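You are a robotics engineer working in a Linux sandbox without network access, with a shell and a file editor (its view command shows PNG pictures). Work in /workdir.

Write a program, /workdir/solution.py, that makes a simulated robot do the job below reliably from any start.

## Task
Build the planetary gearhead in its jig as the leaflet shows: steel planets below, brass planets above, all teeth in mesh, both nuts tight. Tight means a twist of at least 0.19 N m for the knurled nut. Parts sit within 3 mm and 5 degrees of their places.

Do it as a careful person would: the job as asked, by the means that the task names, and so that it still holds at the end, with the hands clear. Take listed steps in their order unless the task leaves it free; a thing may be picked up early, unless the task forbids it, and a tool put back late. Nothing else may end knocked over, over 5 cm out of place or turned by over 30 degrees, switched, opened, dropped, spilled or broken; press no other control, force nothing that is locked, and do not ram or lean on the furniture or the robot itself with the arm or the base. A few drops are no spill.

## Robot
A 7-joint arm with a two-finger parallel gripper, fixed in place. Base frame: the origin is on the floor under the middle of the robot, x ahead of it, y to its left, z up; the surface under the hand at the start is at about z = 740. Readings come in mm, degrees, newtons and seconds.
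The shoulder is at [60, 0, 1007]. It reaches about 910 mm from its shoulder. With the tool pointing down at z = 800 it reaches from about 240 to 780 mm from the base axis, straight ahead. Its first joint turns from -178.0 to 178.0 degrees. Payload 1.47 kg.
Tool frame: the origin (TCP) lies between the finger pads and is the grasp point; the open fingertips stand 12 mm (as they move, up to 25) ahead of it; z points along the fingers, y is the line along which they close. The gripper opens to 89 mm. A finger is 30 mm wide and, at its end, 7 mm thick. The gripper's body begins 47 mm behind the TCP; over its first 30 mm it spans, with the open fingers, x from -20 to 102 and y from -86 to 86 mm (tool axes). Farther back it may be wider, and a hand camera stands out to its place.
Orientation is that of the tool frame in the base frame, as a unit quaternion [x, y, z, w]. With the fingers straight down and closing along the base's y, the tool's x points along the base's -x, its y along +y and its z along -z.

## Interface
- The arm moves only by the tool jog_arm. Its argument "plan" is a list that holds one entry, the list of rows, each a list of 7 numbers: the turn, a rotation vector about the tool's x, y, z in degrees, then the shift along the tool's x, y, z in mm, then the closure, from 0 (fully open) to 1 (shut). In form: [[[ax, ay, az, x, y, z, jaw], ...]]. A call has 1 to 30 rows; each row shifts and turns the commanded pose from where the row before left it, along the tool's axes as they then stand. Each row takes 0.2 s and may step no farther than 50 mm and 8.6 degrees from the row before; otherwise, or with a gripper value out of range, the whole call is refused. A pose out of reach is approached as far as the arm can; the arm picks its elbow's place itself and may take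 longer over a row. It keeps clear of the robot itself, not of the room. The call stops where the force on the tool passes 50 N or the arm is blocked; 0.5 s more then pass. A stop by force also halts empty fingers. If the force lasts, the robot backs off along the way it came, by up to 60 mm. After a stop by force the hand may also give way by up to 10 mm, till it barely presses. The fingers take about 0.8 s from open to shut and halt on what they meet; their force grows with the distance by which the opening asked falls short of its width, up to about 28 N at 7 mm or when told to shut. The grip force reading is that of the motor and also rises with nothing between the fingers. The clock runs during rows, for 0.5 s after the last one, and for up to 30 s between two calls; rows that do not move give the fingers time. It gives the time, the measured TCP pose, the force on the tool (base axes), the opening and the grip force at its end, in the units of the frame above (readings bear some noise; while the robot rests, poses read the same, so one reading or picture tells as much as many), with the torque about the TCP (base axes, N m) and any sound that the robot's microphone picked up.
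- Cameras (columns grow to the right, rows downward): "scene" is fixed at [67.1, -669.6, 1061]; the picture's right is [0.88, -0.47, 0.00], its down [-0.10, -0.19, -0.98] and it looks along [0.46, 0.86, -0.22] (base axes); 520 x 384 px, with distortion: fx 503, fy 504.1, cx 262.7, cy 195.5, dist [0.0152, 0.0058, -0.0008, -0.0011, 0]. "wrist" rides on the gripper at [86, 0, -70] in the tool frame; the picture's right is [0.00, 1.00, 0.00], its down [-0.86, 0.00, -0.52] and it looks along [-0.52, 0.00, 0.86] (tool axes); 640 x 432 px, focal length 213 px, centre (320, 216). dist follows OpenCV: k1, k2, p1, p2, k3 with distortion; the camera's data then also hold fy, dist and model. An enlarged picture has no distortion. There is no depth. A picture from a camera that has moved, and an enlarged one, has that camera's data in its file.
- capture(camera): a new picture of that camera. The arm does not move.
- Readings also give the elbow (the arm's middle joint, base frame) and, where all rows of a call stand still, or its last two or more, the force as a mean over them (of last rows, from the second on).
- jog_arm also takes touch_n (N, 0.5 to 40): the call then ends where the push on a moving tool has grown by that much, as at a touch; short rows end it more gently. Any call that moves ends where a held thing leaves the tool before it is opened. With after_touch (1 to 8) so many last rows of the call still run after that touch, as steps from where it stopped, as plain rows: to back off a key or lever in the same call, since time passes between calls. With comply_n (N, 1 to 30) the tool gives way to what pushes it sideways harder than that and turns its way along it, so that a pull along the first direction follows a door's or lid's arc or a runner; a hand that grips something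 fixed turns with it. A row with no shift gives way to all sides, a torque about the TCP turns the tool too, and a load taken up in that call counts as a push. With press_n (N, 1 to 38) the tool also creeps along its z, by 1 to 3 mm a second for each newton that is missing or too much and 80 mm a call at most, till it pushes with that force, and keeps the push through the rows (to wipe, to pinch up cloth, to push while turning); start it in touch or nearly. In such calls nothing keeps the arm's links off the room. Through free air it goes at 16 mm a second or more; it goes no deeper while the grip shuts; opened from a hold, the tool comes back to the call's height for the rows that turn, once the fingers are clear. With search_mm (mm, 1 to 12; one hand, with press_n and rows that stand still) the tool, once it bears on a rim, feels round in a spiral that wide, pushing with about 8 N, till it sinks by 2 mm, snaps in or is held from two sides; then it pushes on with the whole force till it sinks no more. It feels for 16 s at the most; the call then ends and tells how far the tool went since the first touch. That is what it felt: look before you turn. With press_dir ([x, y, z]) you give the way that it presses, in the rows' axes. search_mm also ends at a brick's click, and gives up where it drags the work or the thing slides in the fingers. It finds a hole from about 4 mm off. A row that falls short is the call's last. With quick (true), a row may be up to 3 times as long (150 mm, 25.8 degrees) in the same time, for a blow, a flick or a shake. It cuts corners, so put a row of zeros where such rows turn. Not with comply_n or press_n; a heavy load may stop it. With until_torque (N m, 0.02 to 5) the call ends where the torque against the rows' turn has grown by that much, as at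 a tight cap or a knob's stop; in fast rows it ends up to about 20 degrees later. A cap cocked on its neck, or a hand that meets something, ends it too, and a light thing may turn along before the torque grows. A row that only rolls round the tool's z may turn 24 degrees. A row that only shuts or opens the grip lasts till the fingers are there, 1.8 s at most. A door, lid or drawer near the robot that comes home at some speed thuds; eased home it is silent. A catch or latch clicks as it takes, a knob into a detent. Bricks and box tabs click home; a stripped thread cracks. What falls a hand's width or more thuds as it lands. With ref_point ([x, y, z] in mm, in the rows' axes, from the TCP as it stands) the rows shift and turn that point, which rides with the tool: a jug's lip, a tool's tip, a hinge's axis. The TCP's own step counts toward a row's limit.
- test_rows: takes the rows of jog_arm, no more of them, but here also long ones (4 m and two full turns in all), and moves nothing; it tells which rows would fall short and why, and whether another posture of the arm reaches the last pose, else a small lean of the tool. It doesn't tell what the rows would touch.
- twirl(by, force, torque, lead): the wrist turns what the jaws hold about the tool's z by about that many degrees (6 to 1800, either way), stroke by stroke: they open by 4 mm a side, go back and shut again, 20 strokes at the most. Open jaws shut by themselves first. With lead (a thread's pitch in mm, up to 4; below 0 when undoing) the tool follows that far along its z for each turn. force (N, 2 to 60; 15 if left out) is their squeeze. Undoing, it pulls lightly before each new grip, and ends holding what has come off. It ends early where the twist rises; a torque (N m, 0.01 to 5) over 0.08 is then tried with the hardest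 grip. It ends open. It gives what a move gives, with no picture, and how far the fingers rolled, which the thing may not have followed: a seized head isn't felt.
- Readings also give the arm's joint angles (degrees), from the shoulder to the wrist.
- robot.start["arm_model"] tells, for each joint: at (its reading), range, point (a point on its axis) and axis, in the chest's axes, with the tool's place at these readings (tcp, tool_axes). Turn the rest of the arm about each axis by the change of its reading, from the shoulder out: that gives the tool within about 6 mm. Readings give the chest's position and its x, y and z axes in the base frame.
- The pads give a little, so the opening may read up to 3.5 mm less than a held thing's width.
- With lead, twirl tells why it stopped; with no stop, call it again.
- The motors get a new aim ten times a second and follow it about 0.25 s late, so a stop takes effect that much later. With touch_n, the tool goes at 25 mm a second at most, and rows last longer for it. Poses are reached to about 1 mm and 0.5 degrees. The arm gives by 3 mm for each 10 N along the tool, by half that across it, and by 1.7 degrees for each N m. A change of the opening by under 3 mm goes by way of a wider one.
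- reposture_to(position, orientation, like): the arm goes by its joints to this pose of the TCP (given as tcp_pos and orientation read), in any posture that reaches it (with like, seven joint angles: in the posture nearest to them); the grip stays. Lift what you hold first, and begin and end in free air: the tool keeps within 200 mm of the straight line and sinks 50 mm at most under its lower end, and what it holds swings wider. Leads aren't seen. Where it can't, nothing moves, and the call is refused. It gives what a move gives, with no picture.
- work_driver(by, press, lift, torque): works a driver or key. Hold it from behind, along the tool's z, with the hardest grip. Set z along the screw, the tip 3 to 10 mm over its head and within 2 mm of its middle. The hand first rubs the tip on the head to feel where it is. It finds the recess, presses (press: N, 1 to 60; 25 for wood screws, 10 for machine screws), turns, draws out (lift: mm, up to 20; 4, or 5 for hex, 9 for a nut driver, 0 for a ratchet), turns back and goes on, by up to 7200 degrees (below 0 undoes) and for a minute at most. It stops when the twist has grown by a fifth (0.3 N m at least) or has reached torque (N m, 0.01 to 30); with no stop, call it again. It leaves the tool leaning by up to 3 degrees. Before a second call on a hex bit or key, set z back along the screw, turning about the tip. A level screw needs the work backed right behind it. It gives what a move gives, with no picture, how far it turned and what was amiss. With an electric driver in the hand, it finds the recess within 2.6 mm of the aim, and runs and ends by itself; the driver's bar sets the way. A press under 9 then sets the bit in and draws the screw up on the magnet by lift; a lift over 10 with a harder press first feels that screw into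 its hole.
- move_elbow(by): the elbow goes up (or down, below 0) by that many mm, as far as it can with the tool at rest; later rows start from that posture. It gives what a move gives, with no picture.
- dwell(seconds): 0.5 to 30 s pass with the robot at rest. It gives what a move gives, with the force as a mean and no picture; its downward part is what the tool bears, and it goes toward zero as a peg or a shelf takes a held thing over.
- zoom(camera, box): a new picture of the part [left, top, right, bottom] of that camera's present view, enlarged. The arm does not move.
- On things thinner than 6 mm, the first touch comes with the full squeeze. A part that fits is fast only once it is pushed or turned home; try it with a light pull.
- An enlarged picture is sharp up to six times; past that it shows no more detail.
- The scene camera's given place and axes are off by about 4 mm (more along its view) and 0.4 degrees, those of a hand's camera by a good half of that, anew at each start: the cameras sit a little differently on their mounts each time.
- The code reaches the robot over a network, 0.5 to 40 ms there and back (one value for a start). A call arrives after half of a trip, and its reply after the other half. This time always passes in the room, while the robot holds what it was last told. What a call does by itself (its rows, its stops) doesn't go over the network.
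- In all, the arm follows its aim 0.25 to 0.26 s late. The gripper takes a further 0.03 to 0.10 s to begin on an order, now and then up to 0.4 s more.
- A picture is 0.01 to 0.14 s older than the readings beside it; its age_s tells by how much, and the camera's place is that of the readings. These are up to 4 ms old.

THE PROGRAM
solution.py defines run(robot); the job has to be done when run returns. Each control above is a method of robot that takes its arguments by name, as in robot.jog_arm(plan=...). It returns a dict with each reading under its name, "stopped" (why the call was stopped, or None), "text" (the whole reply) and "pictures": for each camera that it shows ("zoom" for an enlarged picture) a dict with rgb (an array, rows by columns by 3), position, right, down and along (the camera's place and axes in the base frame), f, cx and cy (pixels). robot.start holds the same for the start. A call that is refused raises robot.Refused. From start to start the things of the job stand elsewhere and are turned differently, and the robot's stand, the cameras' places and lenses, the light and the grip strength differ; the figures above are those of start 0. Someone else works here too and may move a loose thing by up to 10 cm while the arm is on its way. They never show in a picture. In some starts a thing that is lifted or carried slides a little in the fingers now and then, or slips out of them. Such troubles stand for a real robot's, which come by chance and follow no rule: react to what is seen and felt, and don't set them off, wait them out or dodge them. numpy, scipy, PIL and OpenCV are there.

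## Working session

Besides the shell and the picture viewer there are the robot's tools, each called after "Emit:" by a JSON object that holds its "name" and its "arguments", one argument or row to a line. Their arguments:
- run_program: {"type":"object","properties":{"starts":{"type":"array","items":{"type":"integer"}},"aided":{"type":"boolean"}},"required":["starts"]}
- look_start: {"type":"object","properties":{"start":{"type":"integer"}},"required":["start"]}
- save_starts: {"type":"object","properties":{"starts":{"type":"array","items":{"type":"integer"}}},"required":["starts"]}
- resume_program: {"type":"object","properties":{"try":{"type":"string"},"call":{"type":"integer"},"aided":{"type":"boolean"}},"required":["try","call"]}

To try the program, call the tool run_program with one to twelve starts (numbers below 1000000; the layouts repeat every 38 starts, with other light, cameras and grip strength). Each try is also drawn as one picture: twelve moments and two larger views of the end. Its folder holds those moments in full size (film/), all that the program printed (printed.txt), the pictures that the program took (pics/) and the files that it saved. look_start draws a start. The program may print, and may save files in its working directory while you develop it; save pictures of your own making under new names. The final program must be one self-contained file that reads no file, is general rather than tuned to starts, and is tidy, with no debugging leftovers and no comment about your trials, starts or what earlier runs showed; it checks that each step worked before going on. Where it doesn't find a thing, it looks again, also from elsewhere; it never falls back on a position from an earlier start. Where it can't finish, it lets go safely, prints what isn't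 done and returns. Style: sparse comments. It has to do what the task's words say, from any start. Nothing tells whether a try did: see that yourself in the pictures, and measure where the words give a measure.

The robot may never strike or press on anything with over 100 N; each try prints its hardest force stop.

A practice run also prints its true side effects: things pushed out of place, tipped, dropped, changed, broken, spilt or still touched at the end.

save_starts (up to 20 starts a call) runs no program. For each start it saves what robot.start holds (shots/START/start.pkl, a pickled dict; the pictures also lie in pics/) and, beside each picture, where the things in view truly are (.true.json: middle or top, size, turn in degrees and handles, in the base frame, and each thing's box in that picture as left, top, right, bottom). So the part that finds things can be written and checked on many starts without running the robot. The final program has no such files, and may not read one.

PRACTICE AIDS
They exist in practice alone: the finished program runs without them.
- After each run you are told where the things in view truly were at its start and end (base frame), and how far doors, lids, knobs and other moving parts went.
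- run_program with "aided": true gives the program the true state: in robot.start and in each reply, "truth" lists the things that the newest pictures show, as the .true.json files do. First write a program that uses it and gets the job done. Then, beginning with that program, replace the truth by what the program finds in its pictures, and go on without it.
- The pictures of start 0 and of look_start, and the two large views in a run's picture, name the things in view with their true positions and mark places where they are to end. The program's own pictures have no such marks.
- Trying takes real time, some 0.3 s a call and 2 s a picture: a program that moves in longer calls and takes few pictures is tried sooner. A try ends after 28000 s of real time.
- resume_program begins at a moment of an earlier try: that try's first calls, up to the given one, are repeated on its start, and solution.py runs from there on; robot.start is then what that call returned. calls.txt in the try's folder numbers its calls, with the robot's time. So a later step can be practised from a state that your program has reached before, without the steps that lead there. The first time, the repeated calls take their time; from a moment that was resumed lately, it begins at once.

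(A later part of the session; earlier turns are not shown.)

Emit:
{"name": "run_program", "arguments": {
  "starts": [0,1,6,9],
  "aided": true
}}

```text
start 0: the program ran to its end; ended at 852 s after 395 calls; force stops 0; side effects: none; picture: runs/014_start0/film.png
truly, at the start (base frame, mm): output housing middle [394.0, 302.0, 788.0], turned -163.0 degrees; output carrier middle [596.0, 5.0, 772.0], turned -130.0 degrees; middle carrier middle [599.0, -119.0, 756.0], turned -18.0 degrees; sun gear middle [396.0, 119.0, 756.0], turned -110.0 degrees; steel planet gear middle [732.0, 148.0, 746.0], turned -15.0 degrees; steel planet gear middle [704.0, 68.0, 746.0], turned 79.0 degrees; steel planet gear middle [703.0, -39.0, 746.0], turned 6.0 degrees; toothed ring middle [629.0, 120.0, 751.0], turned 81.0 degrees; brass planet gear middle [677.0, -177.0, 746.0], turned -111.0 degrees; brass planet gear middle [562.0, -109.0, 746.0], turned 31.0 degrees; brass planet gear middle [704.0, -132.0, 746.0], turned -23.0 degrees; toothed ring middle [387.0, 17.0, 751.0], turned -75.0 degrees; input cover middle [452.0, -150.0, 746.0], turned -49.0 degrees; knurled nut middle [543.0, -207.0, 750.0], turned 134.0 degrees; knurled nut middle [670.0, -84.0, 750.0], turned 48.0 degrees; carrier stand middle [515.0, 245.0, 752.0], turned -90.0 degrees
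truly, at the end (base frame, mm): output housing middle [540.0, 50.0, 813.0], turned -91.0 degrees; sun gear middle [540.0, 50.0, 840.0], turned -142.0 degrees; toothed ring middle [540.0, 50.0, 805.0], turned 89.0 degrees; toothed ring middle [540.0, 50.0, 826.0], turned -91.0 degrees; input cover middle [540.0, 50.0, 843.0], turned 89.0 degrees; knurled nut middle [540.0, 10.0, 857.0], turned 118.0 degrees; knurled nut middle [540.0, 90.0, 857.0], turned 25.0 degrees; carrier stand middle [515.0, 245.0, 752.0], turned -90.0 degrees; leaflet middle [888.0, 104.0, 873.0], turned -85.0 degrees
t 0.24 fit 1.22
[320] stock 4 [] cov 1.09
[320] plan cover 0.33 0.01 0 0 0
[322] before cover [ 451.73 -149.43  740.32] [-0.51 -0.35  0.  ] -0.03 fit 1.13
[325] gripped [-0.03  0.13  0.25] 60.1 [-0.31  0.08 -0.06]
[327] hand cover [ 0.16  0.18 -0.11] [ 0.16 -0.04  0.06] fit 1.07 free [ 0.14  0.   -0.14] gap 60.1
[329] hand cover [ 0.39 -0.61  0.24] [ 0.01  0.23 -0.24] fit 1.12 free [-0.5   0.06  0.53] gap 60.1
[330] above [ 0.02 -0.35  0.5 ] [-0.27  0.31  0.  ]
[331] insert cover -0.6 [ 0.51 -0.1  -0.6 ] [ 0.  -1.  -0.2] : the force on the tool changed b
[337] inspect cover [-0.03  0.01 70.56] moved [-0.56  0.44  0.15] yaw 89.68 -0.16 tilt 0.33 fit 0.95
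[341] stock 3 [] nut 1.07
[341] plan nut 0.0 0.0 345 0 -60
[343] before nut [669.48 -84.36 740.33] [ 0.07 -0.54  0.  ] -2.54 fit 0.89
[346] gripped [-0.08  0.26  0.48] 24.7 [-0.19 -0.19  0.19]
[348] hand nut [-0.26 -0.23  0.01] [-0.17  0.1  -0.  ] fit 1.12 free [-0.1   0.01  0.08] gap 24.7
[350] hand nut [ 0.3  -0.04  0.03] [ 0.01  0.18 -0.  ] fit 1.14 free [-0.4  -0.    0.32] gap 24.7
[352] nut touch 58.41 [-0.59 -0.37 -8.59] [ 0.8 -1.6  0.1]
[353] nut press 58.41 [-0.55 -0.35 -8.59] [-0.25 -0.06  4.21]
[355] twirl [  0.09  -0.51 -10.78] 37.7 ['fingers rolled: 1100.0', 'strokes: 7']
[357] twirl [  0.04   0.39 -13.27] 37.7 ['fingers rolled: 900.0', 'strokes: 6']
[359] twirl [ -0.25   1.55 -13.18] 37.7 ['fingers rolled: 202.0', 'strokes: 5', 'stopped: the twist at the wrist rose to the torque asked for']
[365] inspect nut [ 0.58 39.79 80.11] moved [ 0.31  0.12 -0.89] yaw -2.8 -2.8 tilt 0.0 fit 0.88
[369] stock 2 [] nut 1.01
[369] plan nut 0.0 0.0 330 0 -60
[371] before nut [ 542.41 -206.92  740.34] [-0.26 -0.04  0.  ] 4.63 fit 0.89
[374] gripped [ 0.09  0.12 -0.33] 24.7 [-0.05 -0.19  0.13]
[376] hand nut [-0.03 -0.07  0.01] [ 0.13  0.17 -0.  ] fit 1.04 free [-0.16 -0.    0.12] gap 24.7
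[378] hand nut [ 0.04 -0.38  0.  ] [ 0.04 -0.12 -0.  ] fit 1.1 free [-0.12 -0.    0.09] gap 24.7
[382] nut touch 58.74 [-0.32  0.07 -8.26] [ 0.7  1.  -0.3]
[383] nut press 58.74 [-0.35  0.07 -8.26] [-0.65 -0.06  4.36]
[385] twirl [  0.4   -1.66 -10.66] 37.9 ['fingers rolled: 1060.0', 'strokes: 7']
[387] twirl [  0.55  -1.24 -12.96] 37.9 ['fingers rolled: 890.0', 'strokes: 6']
[389] twirl [  1.09  -1.65 -13.46] 37.9 ['fingers rolled: 277.0', 'strokes: 4', 'stopped: the twist at the wrist rose to the torque asked for']
[395] inspect nut [ -0.35 -40.77  80.49] moved [-0.14 -0.45 -0.51] yaw 0.83 0.83 tilt 0.0 fit 0.89
real 1610 s

start 1: the program ran to its end; ended at 284 s after 198 calls; force stops 0; side effects: none; picture: runs/014_start1/film.png
truly, at the start (base frame, mm): output housing middle [711.0, 73.0, 788.0], turned -124.0 degrees; output carrier middle [376.0, 155.0, 772.0], turned 23.0 degrees; middle carrier middle [610.0, 329.0, 756.0], turned 142.0 degrees; sun gear middle [602.0, 240.0, 756.0], turned 144.0 degrees; steel planet gear middle [546.0, -192.0, 746.0], turned 35.0 degrees; steel planet gear middle [496.0, -288.0, 746.0], turned 24.0 degrees; steel planet gear middle [494.0, -246.0, 746.0], turned 61.0 degrees; toothed ring middle [620.0, -181.0, 751.0], turned -107.0 degrees; brass planet gear middle [424.0, 2.0, 746.0], turned -5.0 degrees; brass planet gear middle [382.0, -42.0, 746.0], turned -174.0 degrees; brass planet gear middle [324.0, -188.0, 746.0], turned 134.0 degrees; toothed ring middle [618.0, -365.0, 751.0], turned 58.0 degrees; input cover middle [670.0, -67.0, 746.0], turned -20.0 degrees; knurled nut middle [443.0, -141.0, 750.0], turned -166.0 degrees; knurled nut middle [729.0, -154.0, 750.0], turned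 -31.0 degrees; carrier stand middle [515.0, 145.0, 752.0], turned -90.0 degrees
truly, at the end (base frame, mm): output housing middle [540.0, -50.0, 813.0], turned 90.0 degrees; middle carrier middle [610.0, 329.0, 756.0], turned 142.0 degrees; sun gear middle [602.0, 240.0, 756.0], turned 144.0 degrees; steel planet gear middle [550.0, -37.0, 809.0], turned 101.0 degrees; steel planet gear middle [523.0, -49.0, 809.0], turned 40.0 degrees; steel planet gear middle [547.0, -66.0, 809.0], turned -141.0 degrees; toothed ring middle [540.0, -51.0, 805.0], turned -90.0 degrees; brass planet gear middle [424.0, 2.0, 746.0], turned -5.0 degrees; brass planet gear middle [382.0, -42.0, 746.0], turned -174.0 degrees; brass planet gear middle [324.0, -188.0, 746.0], turned 134.0 degrees; toothed ring middle [618.0, -365.0, 751.0], turned 58.0 degrees; input cover middle [670.0, -67.0, 746.0], turned -20.0 degrees; knurled nut middle [443.0, -141.0, 750.0], turned -166.0 degrees; knurled nut middle [729.0, -154.0, 750.0], turned -31.0 degrees; carrier stand middle [515.0, 145.0, 752.0], turned -90.0 degrees; empty gear tote middle [880.0, 470.0, 770.0], turned -94.0 degrees
.9
[120] above [ 0.69 -0.48  0.12] [ 0.39 -0.01  0.  ]
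[121] insert steel 0.42 [ 0.53 -0.21  0.42] [-0.5  0.9  0.4]  the force on the tool changed by
[127] inspect steel [  7.78 -14.16  36.31] moved [-0.05  0.79  0.06] yaw 160.31 -0.07 tilt 0.33 fit 1.35
[127] inspect output [ -0.3    2.37 -16.  ] moved [-0.49  0.41 -0.08] yaw -65.36 0.24 tilt 2.24 fit 1.08
[131] stock 12 [] ste 1.40
[131] plan steel 0.32 0.0 345 6 -210
[133] before steel [ 495.35 -288.51  740.51] [ 0.02 -0.76  0.  ] 0.08 fit 1.1
[137] gripped [ 0.16 -0.22 -0.3 ] 18.8 [ 0.15 -0.06  0.07]
[139] hand steel [0.06 0.55 0.01] [ 0.08 -0.46 -0.09] fit 1.34 free [-1.12 -0.1   1.03] gap 18.8
[141] hand steel [-0.69 -0.03  0.01] [ 0.03 -0.24 -0.12] fit 1.02 free [-1.08 -0.1   0.96] gap 18.8
[144] above [-0.45 -0.48  0.17] [-0.27 -0.92  0.  ]
[145] insert steel 9.97 [ 0.14 -0.7   9.97] [ 0.4  1.1 -0.6]  the force on the tool changed by
[146] insert steel 0.09 [-0.24 -0.45  0.09] [-1.41  0.66  4.79] 
[153] inspect steel [-16.45   1.77  35.94] moved [ 0.22  0.23 -0.56] yaw 9.46 -0.31 tilt 0.24 fit 1.57
[153] inspect output [ -0.78   0.8  -16.48] moved [-0.48 -1.58 -0.48] yaw -64.72 0.64 tilt 0.98 fit 1.05
[157] stock 11 [] rin 1.24
[157] plan ring 0.16 0.08 180 0 -180
[159] before ring [ 619.39 -180.95  740.52] [-0.3   0.04  0.  ] 0.02 fit 1.13
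[164] gripped [0.41 0.25 0.35] 60.1 [-0.23 -0.25  0.18]
[166] hand ring [-0.18 -0.32  0.  ] [0.16 0.19 0.07] fit 0.97 free [-0.01 -0.01  0.01] gap 60.1
[168] hand ring [-0.35 -0.02  0.05] [ 0.05 -0.13  0.02] fit 1.09 free [-0.07  0.01  0.06] gap 60.1
[171] above [-0.04  0.83  0.11] [ 0.05  0.21 -0.  ]
[172] insert ring -0.09 [-0.34  0.03 -0.09] [-0.2  0.1 -2.2] : the force on the tool changed b
[178] inspect ring [-0.55 -0.36 28.31] moved [ 0.04 -0.58  0.4 ] yaw 89.95 -0.05 tilt 0.64 fit 1.19
[178] inspect steel [ 9.21 13.72 36.68] moved [-0.88 -0.37  0.36] yaw 71.71 -0.88 tilt 0.12 fit 1.35
[178] inspect steel [  6.47 -14.97  36.81] moved [-1.31 -0.81  0.51] yaw 158.65 -1.66 tilt 0.33 fit 1.44
[178] inspect steel [-17.05   1.25  36.8 ] moved [-0.6  -0.52  0.85] yaw 9.61 0.15 tilt 0.24 fit 1.47
[178] sun pose [-0.21 -0.19  8.77] [-6.79 -3.76 -2.97]
[181] TROUBLE the arm fell short of its aim (None)
[185] TROUBLE the arm fell short of its aim (None)
[189] TROUBLE the arm fell short of its aim (None)
[193] TROUBLE the arm fell short of its aim (None)
[197] TROUBLE the arm fell short of its aim (None)
Not finished: the middle carrier is not in its place
real 425 s

start 6: the program ran to its end; ended at 1006 s after 483 calls; force stops 0; side effects: none; picture: runs/014_start6/film.png
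truly, at the start (base frame, mm): output housing middle [712.0, 275.0, 788.0], turned -103.0 degrees; output carrier middle [538.0, 445.0, 772.0], turned -13.0 degrees; middle carrier middle [639.0, -8.0, 756.0], turned 62.0 degrees; sun gear middle [590.0, 404.0, 756.0], turned 81.0 degrees; steel planet gear middle [715.0, -19.0, 746.0], turned 82.0 degrees; steel planet gear middle [554.0, -99.0, 746.0], turned -148.0 degrees; steel planet gear middle [860.0, -23.0, 746.0], turned -13.0 degrees; toothed ring middle [410.0, -108.0, 751.0], turned -14.0 degrees; brass planet gear middle [562.0, -43.0, 746.0], turned 21.0 degrees; brass planet gear middle [759.0, -218.0, 746.0], turned -1.0 degrees; brass planet gear middle [442.0, 64.0, 746.0], turned 163.0 degrees; toothed ring middle [733.0, -135.0, 751.0], turned 3.0 degrees; input cover middle [483.0, 181.0, 746.0], turned 147.0 degrees; knurled nut middle [515.0, -269.0, 750.0], turned 91.0 degrees; knurled nut middle [778.0, 167.0, 750.0], turned -148.0 degrees
truly, at the end (base frame, mm): output housing middle [640.0, 100.0, 813.0], turned -90.0 degrees; sun gear middle [549.0, 79.0, 756.0], turned 129.0 degrees; toothed ring middle [641.0, 100.0, 805.0], turned -90.0 degrees; brass planet gear middle [476.0, 372.0, 750.0], turned 103.0 degrees; brass planet gear middle [656.0, 99.0, 829.0], turned 12.0 degrees; brass planet gear middle [633.0, 116.0, 829.0], turned -86.0 degrees; toothed ring middle [641.0, 100.0, 826.0], turned 90.0 degrees; input cover middle [483.0, 181.0, 746.0], turned 147.0 degrees; knurled nut middle [515.0, -269.0, 750.0], turned 91.0 degrees; knurled nut middle [778.0, 167.0, 750.0], turned -148.0 degrees; carrier stand middle [615.0, 295.0, 752.0], turned -90.0 degrees
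08 0.2 ]
[422] hand sun [-1.78  0.28 -0.02] [ 0.33 -1.03 -4.3 ] fit 0.83 free [-0.61 -0.1  -0.04] gap 12.0
[424] hand sun [ 1.79 -1.33  0.04] [1.3  0.62 1.98] fit 1.02 free [-5.31  0.27  3.89] gap 12.0
[426] above [-0.05  0.04 -0.6 ] [ 0.42 -1.76  0.  ]
[427] insert sun 11.6 [ 1.12  0.91 11.6 ] [-0.7  0.4 -0.2]  the force on the tool changed by
[428] insert sun 11.4 [ 2.12  1.12 11.4 ] [-1.06 -0.1   6.03] 
[429] insert sun 11.2 [ 1.57  1.67 11.2 ] [-0.07 -0.06  6.63] 
[430] insert sun 11.2 [ 1.58  1.77 11.2 ] [ 0.09 -0.79  6.59] 
[434] hand sun [-1.22  0.18  0.  ] [0.09 0.71 0.15] fit 1.02 free [-4.55  0.4   3.17] gap 11.6
[435] above [-0.04 -0.42  0.  ] [-0.3  -1.71  0.  ]
[436] insert sun 10.6 [ 1.94 -0.04 10.6 ] [-0.4  0.   0.4]  the force on the tool changed by
[437] insert sun 10.3 [ 2.68 -0.06 10.3 ] [-0.87 -0.02  5.89] 
[438] insert sun 10.31 [ 3.82 -0.52 10.31] [-0.1  -0.13  6.71] 
[439] insert sun 10.3 [ 3.62 -0.66 10.3 ] [0.47 0.86 6.63] 
[443] hand sun [0.64 0.26 0.03] [-0.76  0.23 -3.62] fit 1.02 free [-4.86  0.49  3.02] gap 11.6
[444] above [-0.32  0.49  0.29] [-0.19 -0.96  0.  ]
[445] insert sun 10.59 [ 1.73  0.45 10.59] [0.3 0.6 0.2]  the force on the tool changed by
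[446] insert sun 10.39 [ 2.63  0.48 10.39] [-0.62 -0.13  5.84] 
[447] insert sun 10.08 [ 3.43 -0.06 10.08] [-0.52  0.12  6.61] 
[448] insert sun 10.08 [ 3.25 -0.3  10.08] [0.42 1.05 6.76] 
[452] hand sun [-0.2   1.36  0.02] [-1.33  0.36 -1.74] fit 0.89 free [-4.95 -0.75  2.87] gap 11.6
[455] above [-0.6   0.09  0.09] [-0.27  0.52  0.  ]
[456] insert sun 10.69 [ 1.99  0.08 10.69] [ 0.  -0.4  1.2]  the force on the tool changed by
[457] insert sun 10.09 [ 3.08  0.   10.09] [-0.44  0.12  6.1 ] 
[458] insert sun 9.89 [ 5.25 -5.47  9.89] [-0.82  0.33  6.84] 
[459] insert sun 9.88 [ 5.03 -5.22  9.88] [ 0.02 -0.85  6.59] 
[461] TROUBLE the sun gear would not go in
[464] hand sun [ 0.04 -0.85  0.01] [1.02 0.   2.78] fit 0.93 free [-3.63 -0.45  2.5 ] gap 11.6
[466] set down -1.57 [514.34  71.96 740.41]
[472] stock 5 [] sun 0.71
[472] plan sun 1.49 0.01 285 0 -210
[474] before sun [514.95  73.07 740.41] [0.34 0.28 0.  ] 0.16 fit 1.32
[478] gripped [-0.15 -0.27  0.17] 11.7 [ 0.07 -0.05 -0.15]
[480] hand sun [-1.5   0.47 -0.  ] [ 0.58 -0.77  0.65] fit 0.88 free [-3.31 -0.04  2.71] gap 11.7
[481] TROUBLE the arm fell short of its aim (stopped in row 13: the held thing left the tool; the commanded pose is now the measured one)
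Not finished: the sun gear slipped out of the fingers
real 2595 s

start 9: the program ran to its end; ended at 980 s after 455 calls; force stops 0; side effects: none; picture: runs/014_start9/film.png
truly, at the start (base frame, mm): output housing middle [764.0, 311.0, 788.0], turned 125.0 degrees; output carrier middle [654.0, 314.0, 772.0], turned -77.0 degrees; middle carrier middle [502.0, 344.0, 756.0], turned -76.0 degrees; sun gear middle [550.0, 448.0, 756.0], turned 111.0 degrees; steel planet gear middle [577.0, -278.0, 746.0], turned -135.0 degrees; steel planet gear middle [780.0, 44.0, 746.0], turned -21.0 degrees; steel planet gear middle [422.0, -37.0, 746.0], turned -49.0 degrees; toothed ring middle [714.0, 16.0, 751.0], turned 100.0 degrees; brass planet gear middle [412.0, -122.0, 746.0], turned -12.0 degrees; brass planet gear middle [628.0, -293.0, 746.0], turned -169.0 degrees; brass planet gear middle [501.0, 88.0, 746.0], turned -82.0 degrees; toothed ring middle [732.0, -121.0, 751.0], turned -49.0 degrees; input cover middle [385.0, 67.0, 746.0], turned 118.0 degrees; knurled nut middle [702.0, -310.0, 750.0], turned 61.0 degrees; knurled nut middle [452.0, -313.0, 750.0], turned -80.0 degrees; carrier stand middle [565.0, 195.0, 752.0], turned -90.0 degrees
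truly, at the end (base frame, mm): output housing middle [590.0, 1.0, 813.0], turned 89.0 degrees; sun gear middle [590.0, 0.0, 840.0], turned 70.0 degrees; toothed ring middle [590.0, 1.0, 805.0], turned 89.0 degrees; toothed ring middle [590.0, 1.0, 826.0], turned -91.0 degrees; input cover middle [590.0, 0.0, 843.0], turned 90.0 degrees; knurled nut middle [590.0, 41.0, 857.0], turned 64.0 degrees; knurled nut middle [590.0, -39.0, 857.0], turned -90.0 degrees; carrier stand middle [565.0, 195.0, 752.0], turned -90.0 degrees
] inspect cover [ 0.21  0.07 71.36] moved [ 0.06 -0.73  1.09] yaw -89.59 0.28 tilt 0.46 fit 0.96
[378] stock 3 [] nut 0.88
[378] plan nut 0.0 0.0 315 0 -225
[380] before nut [ 451.33 -312.86  740.1 ] [-0.57  0.31 -0.  ] 4.7 fit 1.05
[384] gripped [-0.23  0.56  0.81] 24.6 [-0.16  0.43  0.22]
[386] hand nut [-0.6  -0.08 -0.  ] [0.19 0.21 0.  ] fit 1.04 free [ 0.24 -0.02 -0.18] gap 24.6
[388] hand nut [0.38 0.55 0.01] [-0.05  0.03  0.  ] fit 1.12 free [-0.25  0.03  0.19] gap 24.6
[392] nut touch 58.36 [-0.48 -0.05 -8.64] [-0.3  0.5  0.5]
[393] nut press 58.36 [-0.51 -0.05 -8.64] [-1.2  -0.22  4.06]
[395] twirl [ -1.62   1.41 -11.71] 37.8 ['fingers rolled: 1060.0', 'strokes: 7']
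[397] twirl [ -0.92   1.   -13.32] 37.8 ['fingers rolled: 910.0', 'strokes: 6']
[399] twirl [ -1.22   0.04 -13.54] 37.8 ['fingers rolled: 419.0', 'strokes: 7']
[401] twirl [ -0.56  -0.2  -13.14] 37.8 ['fingers rolled: 123.0', 'strokes: 4', 'stopped: the twist at the wrist rose to the torque asked for']
[407] inspect nut [ -0.89 -39.11  80.78] moved [-0.87  0.78 -0.22] yaw 6.22 6.22 tilt 0.0 fit 0.89
[411] stock 2 [] nut 0.85
[411] plan nut inf inf 0 0 0
[411] make room nut 0.04 315.0 [-2.83 -2.83  0.  ] 25
[413] before nut [ 701.92 -310.03  740.11] [-0.81  0.11 -0.  ] -19.35 fit 1.02
[417] gripped [ 0.24 -0.13 -0.23] 25.2 [ 0.12 -0.03  0.38]
[419] hand nut [0.39 0.16 0.06] [0.75 0.6  0.  ] fit 1.13 free [-0.66 -0.    0.49] gap 25.2
[421] hand nut [-0.28  0.11 -0.  ] [ 0.3  -0.05  0.  ] fit 1.09 free [-0.44  0.03  0.33] gap 25.2
[425] set down 0.15 [ 612.42 -281.47  740.1 ]
[431] stock 2 [] nut 0.88
[431] plan nut 0.0 0.0 315 0 -225
[433] before nut [ 613.5  -281.82  740.1 ] [-0.62 -0.38  0.  ] 12.38 fit 0.96
[436] gripped [ 0.7   0.12 -0.69] 24.6 [0.1  0.31 0.3 ]
[438] hand nut [-0.34 -0.26  0.03] [ 0.21  0.38 -0.  ] fit 1.09 free [-0.52  0.04  0.4 ] gap 24.6
[440] hand nut [ 0.14 -0.06  0.03] [-0.03  0.07  0.  ] fit 1.14 free [-0.42  0.01  0.32] gap 24.6
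[442] nut touch 58.82 [-0.51  0.3  -8.18] [ 0.2  0.4 -0.6]
[443] nut press 58.82 [-0.45  0.24 -8.18] [-1.19  0.04  4.26]
[445] twirl [  0.38   1.42 -11.38] 37.8 ['fingers rolled: 1060.0', 'strokes: 7']
[447] twirl [  0.28   1.48 -14.07] 37.8 ['fingers rolled: 900.0', 'strokes: 6']
[449] twirl [ -0.68   0.87 -15.28] 37.8 ['fingers rolled: 209.0', 'strokes: 4', 'stopped: it turns too hard, or the strokes slip, at about 0.25 N m']
[455] inspect nut [ 0.01 40.94 80.95] moved [ 0.45  0.84 -0.05] yaw 4.01 4.01 tilt 0.0 fit 0.89
real 1838 s
```

```bash
cd /workdir
grep -v "before\|gripped\|above\|plan" runs/014_start6/printed.txt | cut -c1-170 | head -130
```

```text
[37] jig [639.19 100.14 740.41] -90.05 [ 2.56  1.56 -0.88  0.13 -0.12 -0.2 ] 28 0.11
[37] stock 16 [] ste 1.39 sta 1.21 nut 1.14 cov 1.10 bra 1.08 mid 1.02 hou 1.00 bra 0.91 ste 0.89 rin 0.87 rin 0.85 out 0.83 nut 0.76 ste 0.75 sun 0.70 bra 0.66
[41] stock 16 [] hou 1.32 sta 1.20
[48] hand housing [-0.06 -0.21 -0.08] [ 0.13 -0.08 -0.19] fit 1.03 free [ 0.3   0.01 -0.19] gap 60.0
[50] hand housing [1.   0.44 0.2 ] [-0.35  0.57  0.16] fit 0.94 free [-0.56 -0.    0.4 ] gap 60.0
[54] insert housing 0.27 [ 0.7  -0.16  0.27] [-0.1  0.  -1.7]  the force on the tool changed by
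[60] inspect housing [0. 0. 0.] moved [-0.4   0.26  0.09] yaw 89.69 0.04 tilt 0.51 fit 1.27
[64] stock 14 ['middle'] out 1.23 sun 0.80
[71] hand output [-0.16 -0.36 -0.06] [ 0.31 -0.28  0.82] fit 1.16 free [ 1.62  0.2  -1.15] gap 42.2
[73] hand output [1.06 0.38 0.01] [-0.2   0.49 -3.37] fit 1.5 free [0.02 0.63 0.05] gap 41.9
[75] insert output 40.99 [ 0.75 -0.5  40.99] [-0.4  0.3 -1.5]  the force on the tool changed by
[76] insert output 3.39 [ 0.96 -0.31  3.39] [-0.01 -0.07 -1.25] 
[82] inspect output [  0.54   0.88 -14.17] moved [-0.42  1.43 -1.36] yaw -5.89 0.6 tilt 0.78 fit 1.33
[86] stock 13 ['middle'] ste 1.37 bra 1.08
[93] hand steel [-0.2  0.5  0. ] [ 0.53 -0.37  0.05] fit 1.57 free [-0.32 -0.11  0.25] gap 18.7
[95] hand steel [ 0.36 -0.2   0.01] [-0.6   0.54  0.26] fit 1.56 free [-0.3   0.04  0.29] gap 18.7
[97] insert steel 8.43 [ 0.15 -0.12  8.43] [-0.1  0.1 -0.3]  the force on the tool changed by
[98] insert steel -1.79 [-0.86 -0.19 -1.79] [-1.49 -0.3   4.35] 
[105] inspect steel [ -9.96 -12.92  36.78] moved [-0.1   0.63  0.65] yaw 71.26 0.2 tilt 0.55 fit 1.53
[105] inspect output [ -0.1    0.96 -14.44] moved [-0.64  0.08 -0.28] yaw -6.41 -0.52 tilt 1.09 fit 0.98
[109] stock 13 [] ste 1.39 mid 1.22
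[118] hand steel [ 0.65 -0.53  0.01] [-0.55 -0.2   0.09] fit 1.44 free [-0.85  0.06  0.73] gap 18.7
[120] hand steel [-1.43 -0.78 -0.  ] [-0.06 -0.46  0.78] fit 0.86 free [-0.48 -0.01  0.39] gap 18.7
[123] insert steel 8.55 [0.72 0.52 8.55] [ 0.   0.1 -0.1]  the force on the tool changed by
[124] insert steel 8.04 [1.79 1.12 8.04] [-0.39  0.16  6.36] 
[125] insert steel -3.46 [ 0.29 -0.88 -3.46] [-0.81 -0.2   5.29]  it sank and bears again, or is h
[132] inspect steel [-6.07 16.27 36.36] moved [-0.1   1.61  1.76] yaw 72.59 0.76 tilt 0.27 fit 1.5
[132] inspect output [ -1.49   1.95 -15.15] moved [-1.39  0.99 -0.7 ] yaw -7.24 -0.83 tilt 2.37 fit 1.03
[136] stock 12 [] ste 1.00
[136] make room steel 0.24 15.0 [  6.21 -23.18   0.  ] 19
[144] hand steel [-0.27  0.19 -0.  ] [-0.28 -0.19 -0.07] fit 1.12 free [-1.1   0.17  0.7 ] gap 19.0
[146] hand steel [ 0.03 -0.08  0.02] [-0.15 -0.03 -0.14] fit 1.2 free [-1.02 -0.02  0.71] gap 19.0
[148] set down 0.01 [ 607.76 -116.43  740.41]
[154] stock 12 [] ste 1.44 bra 1.20
[162] hand steel [-0.17  0.11  0.01] [ 0.02 -0.05 -0.03] fit 1.57 free [-0.57 -0.02  0.49] gap 18.9
[164] hand steel [-1.94 -0.05 -0.03] [ 0.11 -1.04  0.26] fit 1.54 free [ 0.97  0.08 -0.87] gap 18.9
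[167] insert steel 8.98 [ 0.67 -0.1   8.98] [-0.8 -0.6  0.8]  the force on the tool changed by
[168] insert steel 7.7 [ 0.31 -0.36  7.7 ] [-1.86  0.    5.94] 
[169] insert steel -2.03 [-0.56 -0.12 -2.03] [-2.    0.07  4.98]  it sank and bears again, or is h
[176] inspect steel [17.02 -1.63 36.34] moved [1.15 0.41 1.84] yaw -16.53 -0.13 tilt 0.15 fit 1.55
[176] inspect output [  1.55   2.2  -16.19] moved [ 3.03  0.25 -1.04] yaw -7.18 0.06 tilt 2.06 fit 1.11
[180] stock 11 [] rin 1.20
[189] hand ring [ 0.47 -0.16 -0.18] [0.12 0.06 0.01] fit 1.09 free [ 0.18 -0.   -0.15] gap 60.0
[191] hand ring [0.37 0.49 0.07] [ 0.05 -0.01  0.07] fit 1.18 free [-0.06  0.    0.05] gap 60.0
[193] insert ring -0.02 [-0.02  0.51 -0.02] [ 0.9  0.4 -2.1] : the force on the tool changed b
[199] inspect ring [ 0.    0.24 27.68] moved [ 0.01 -0.02 -0.29] yaw -90.19 0.04 tilt 0.11 fit 1.17
[199] inspect steel [ -9.85 -13.02  36.  ] moved [ 0.1  -0.1  -0.78] yaw 73.06 1.8 tilt 0.55 fit 1.49
[199] inspect steel [-6.25 15.58 35.93] moved [-0.18 -0.69 -0.43] yaw 74.89 2.3 tilt 0.27 fit 1.53
[199] inspect steel [16.63 -1.92 35.93] moved [-0.39 -0.29 -0.41] yaw -16.81 -0.28 tilt 0.15 fit 1.49
[199] sun pose [0.17 0.46 7.95] [-12.08 -14.21 -12.66]
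[203] stock 10 [] mid 1.27 bra 1.11
[210] hand middle [-0.65  0.85 -0.06] [0.45 0.29 0.27] fit 1.47 free [ 0.33 -0.01 -0.28] gap 42.4
[212] hand middle [ 0.   -0.35 -0.07] [-0.17 -0.96 -0.07] fit 1.26 free [ 1.05 -0.05 -0.86] gap 42.4
[214] insert middle 10.47 [ 1.23  0.8  10.47] [-0.3  0.9 -0.9]  the force on the tool changed by
[215] insert middle 8.57 [2.71 1.79 8.57] [-0.18  0.62  4.97] 
[216] insert middle 1.29 [2.16 2.57 1.29] [-0.54  1.56  4.11]  it sank and bears again, or is h
[223] inspect middle [ 2.28  3.54 38.19] moved [-0.07  0.76  0.4 ] yaw 1.41 -0.21 tilt 1.58 fit 0.47
[227] stock 9 [] bra 1.11
[235] hand brass [-0.15 -0.26  0.01] [-0.06 -0.38 -0.16] fit 1.3 free [-0.55 -0.02  0.46] gap 18.7
[237] hand brass [ 0.1  -0.52 -0.  ] [-0.21 -0.1   0.04] fit 1.55 free [ 0.27  0.03 -0.28] gap 18.7
[239] insert brass 8.93 [ 1.23 -0.32  8.93] [-0.9  0.3 -0.1]  the force on the tool changed by
[240] insert brass 5.92 [ 3.08 -0.36  5.92] [ 0.02 -0.29  5.58] 
[241] insert brass 4.72 [ 4.16 -0.4   4.72] [1.94 1.01 6.74] 
[242] insert brass 4.72 [ 4.16 -0.17  4.72] [0.07 0.25 6.87] 
[246] hand brass [ 0.24  0.42 -0.02] [ 0.02 -1.58 -1.08] fit 0.57 free [-2.99 -0.14 -0.56] gap 18.7
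[249] insert brass 6.77 [ 0.86 -0.14  6.77] [ 0.1 -0.2  0.3]  the force on the tool changed by
[250] insert brass 4.97 [3.26 0.55 4.97] [0.5  0.3  5.64] 
[251] insert brass 4.58 [3.12 1.14 4.58] [2.07 0.86 6.91] 
[252] insert brass 4.47 [3.48 0.98 4.47] [1.07 0.27 6.94] 
[256] hand brass [ 1.21 -0.25  0.06] [-0.01 -0.61 -0.6 ] fit 0.52 free [-4.69 -0.27 -1.18] gap 18.7
[258] insert brass 6.28 [0.73 0.21 6.28] [-0.3  0.1  0.7]  the force on the tool changed by
[259] insert brass 4.99 [3.27 0.83 4.99] [0.28 0.28 5.91] 
[260] insert brass 4.11 [5.87 0.52 4.11] [1.33 1.54 6.94] 
[261] insert brass 4.0 [6.3  0.89 4.  ] [0.14 0.09 7.05] 
[266] hand brass [-0.01 -0.12  0.01] [ 0.28 -0.85 -0.53] fit 0.6 free [-4.83 -0.26 -1.24] gap 18.7
[269] set down 1.28 [514.34  71.96 740.41]
[275] stock 9 [] bra 1.14 bra 1.06
[282] hand brass [-0.26 -0.07  0.  ] [ 0.56 -0.24 -0.27] fit 1.26 free [-0.22 -0.05  0.19] gap 18.9
[284] hand brass [ 0.71 -0.87  0.  ] [-0.46 -0.15  0.38] fit 1.56 free [-0.32  0.05  0.29] gap 18.9
[286] insert brass 9.32 [ 1.21 -0.9   9.32] [-0.7  1.  -0.4]  the force on the tool changed by
[287] insert brass 7.32 [ 1.84 -1.18  7.32] [-0.99 -0.34  5.63] 
[288] insert brass 3.12 [ 1.8  -1.16  3.12] [0.64 1.8  6.73] 
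[295] inspect brass [ -2.61 -14.01  62.04] moved [ 0.85 -1.41  0.31] yaw 117.18 0.67 tilt 0.63 fit 0.0
[295] inspect middle [ 1.8   2.02 38.12] moved [-0.48 -1.52 -0.08] yaw 1.95 0.54 tilt 1.15 fit 0.0
[299] stock 8 [] bra 1.21
[306] hand brass [-0.93  0.62  0.01] [ 0.02 -0.69  0.06] fit 1.12 free [-0.64 -0.03  0.52] gap 18.7
[308] hand brass [ 1.02 -0.89  0.03] [ 0.67  0.48 -0.7 ] fit 1.33 free [-0.98 -0.09  0.89] gap 18.7
[310] insert brass 9.07 [0.6  1.56 9.07] [ 0.  -0.3  0.4]  the force on the tool changed by
[311] insert brass 8.87 [0.67 2.38 8.87] [-1.37  0.05  6.1 ] 
[312] insert brass 8.37 [-0.56  1.76  8.37] [-0.55 -0.03  6.79] 
[313] insert brass 8.27 [-0.68  1.82  8.27] [0.17 0.44 6.7 ] 
[317] hand brass [-0.29 -0.03 -0.  ] [ 0.71 -1.31  0.25] fit 1.25 free [-0.85 -0.06  0.66] gap 18.7
[319] insert brass 10.87 [ 0.48  0.84 10.87] [0.5 0.2 0. ]  the force on the tool changed by
[320] insert brass 8.68 [0.4  3.79 8.68] [-0.9   0.93  5.9 ] 
[321] insert brass 8.37 [0.36 4.07 8.37] [-0.62  0.22  6.88] 
[322] insert brass 8.17 [0.45 4.25 8.17] [-0.44 -0.96  6.97] 
[326] hand brass [-0.28 -0.04 -0.  ] [ 0.06 -0.7   0.17] fit 1.3 free [-0.48  0.    0.37] gap 18.7
[329] insert brass 13.28 [ 2.02 -0.72 13.28] [ 0.1 -1.   0.9]  the force on the tool changed by
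[330] insert brass 12.88 [ 2.83  0.03 12.88] [-0.34  0.    6.27] 
[331] insert brass 9.17 [-1.46  0.32  9.17] [-0.85  0.17  6.72] 
[332] insert brass 8.47 [-3.43  1.6   8.47] [-1.77  0.42  6.26] 
[340] inspect brass [-7.85 15.64 60.89] moved [ 0.39 -0.01 -1.22] yaw 113.04 -0.5 tilt 0.62 fit 0.57
[340] inspect middle [ 0.19  1.43 38.59] moved [-1.61 -0.59  0.48] yaw 1.62 -0.33 tilt 2.01 fit 0.0
[344] stock 7 [] bra 1.06
[344] make room brass 0.08 345.0 [-2.07 -7.73  0.  ] 19
[351] hand brass [-0.27  0.7  -0.07] [ 0.08 -0.75  0.14] fit 0.91 free [-0.76  0.05  0.53] gap 19.0
[353] hand brass [ 0.04  0.   -0.  ] [-0.39 -0.4  -0.15] fit 0.9 free [-0.91  0.1   0.69] gap 19.0
[356] set down 0.21 [ 638.82 -222.19  740.41]
[362] stock 7 [] bra 1.21
[369] hand brass [-0.45 -0.14  0.01] [ 0.14 -0.42 -0.05] fit 1.26 free [-0.89 -0.05  0.73] gap 18.6
[371] hand brass [ 0.22 -0.44  0.02] [ 0.01 -0.19 -0.08] fit 1.36 free [-0.7   0.    0.58] gap 18.6
[373] insert brass 9.55 [2.07 0.02 9.55] [ 1.1  0.  -0.2]  the force on the tool changed by
[374] insert brass 8.82 [3.85 0.04 8.82] [-0.18  0.09  5.96] 
[375] insert brass -2.76 [ 2.43 -2.24 -2.76] [-0.04  0.04  6.39]  it sank and bears again, or is h
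[382] inspect brass [21.46 -0.24 55.9 ] moved [1.65 0.68 0.  ] yaw 25.57 -0.62 tilt 0.7 fit 0.24
[382] inspect middle [ 0.87  0.82 38.17] moved [ 0.68 -0.61 -0.42] yaw 0.5 -1.12 tilt 2.4 fit 0.66
[386] stock 6 [] rin 1.19
[394] hand ring [-0.18 -0.34 -0.13] [ 0.19 -0.22 -0.04] fit 0.98 free [ 0.27  0.01 -0.23] gap 60.4
[396] hand ring [ 0.22 -0.52 -0.02] [-0.05  0.38 -0.19] fit 1.06 free [ 0.05  0.01 -0.04] gap 60.4
[400] insert ring 17.82 [ 0.2   0.51 17.82] [ 0.1  0.4 -1.7] : the force on the tool changed b
[401] insert ring 17.13 [-0.28  0.5  17.13] [-0.87 -0.02  3.95] 
[402] insert ring 0.23 [-0.    0.02  0.23] [-0.75 -1.25  3.5 ]  it sank and bears again, or is h
[409] inspect ring [ 0.25  0.67 49.7 ] moved [ 0.24  0.9  -0.03] yaw 89.29 -0.01 tilt 0.34 fit 1.18
[409] inspect brass [ -0.96 -15.22  63.74] moved [ 1.65 -1.2   1.69] yaw 121.98 4.8 tilt 0.63 fit 0.0
[409] inspect brass [-6.46 15.82 61.62] moved [1.39 0.18 0.72] yaw 110.85 -2.19 tilt 0.62 fit 0.51
[409] inspect brass [23.03 -0.04 55.49] moved [ 1.57  0.2  -0.41] yaw 26.01 0.44 tilt 0.7 fit 0.15
[409] sun pose [ 5.19  0.43 32.28] [ -0.29   7.91 -12.18]
[413] stock 5 [] sun 1.10
[422] hand sun [-1.78  0.28 -0.02] [ 0.33 -1.03 -4.3 ] fit 0.83 free [-0.61 -0.1  -0.04] gap 12.0
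[424] hand sun [ 1.79 -1.33  0.04] [1.3  0.62 1.98] fit 1.02 free [-5.31  0.27  3.89] gap 12.0
```

View /workdir/runs/014_start0/film.png

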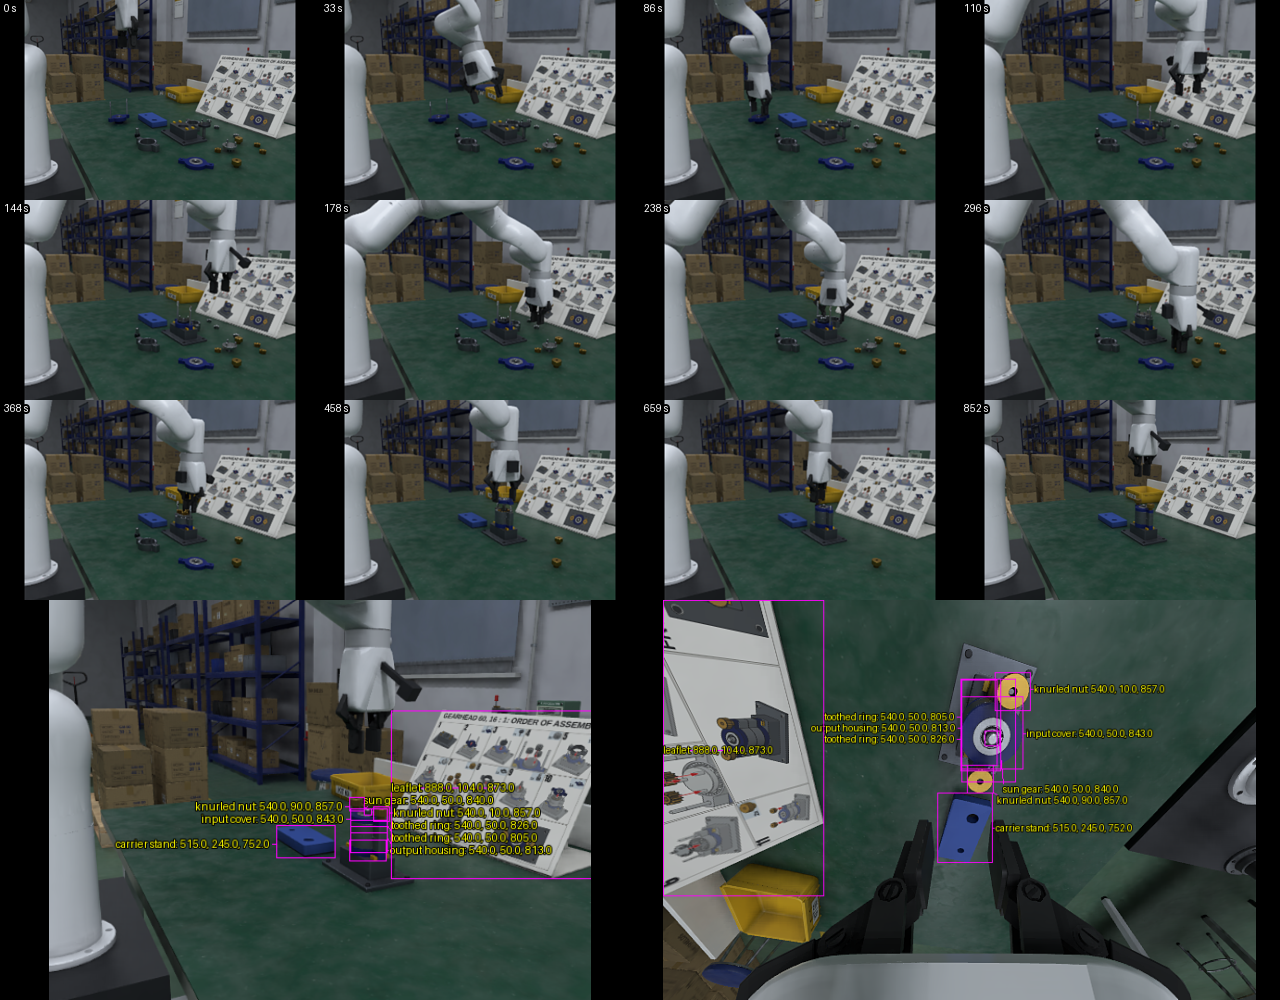

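```bash
cd /workdir; python3 dev/show.py 014_start6 5 0.66 80-82 95 103-105 120 130-132 174-176 197-199 212 221-223 237 246 293-295 308
```

```text
20
```

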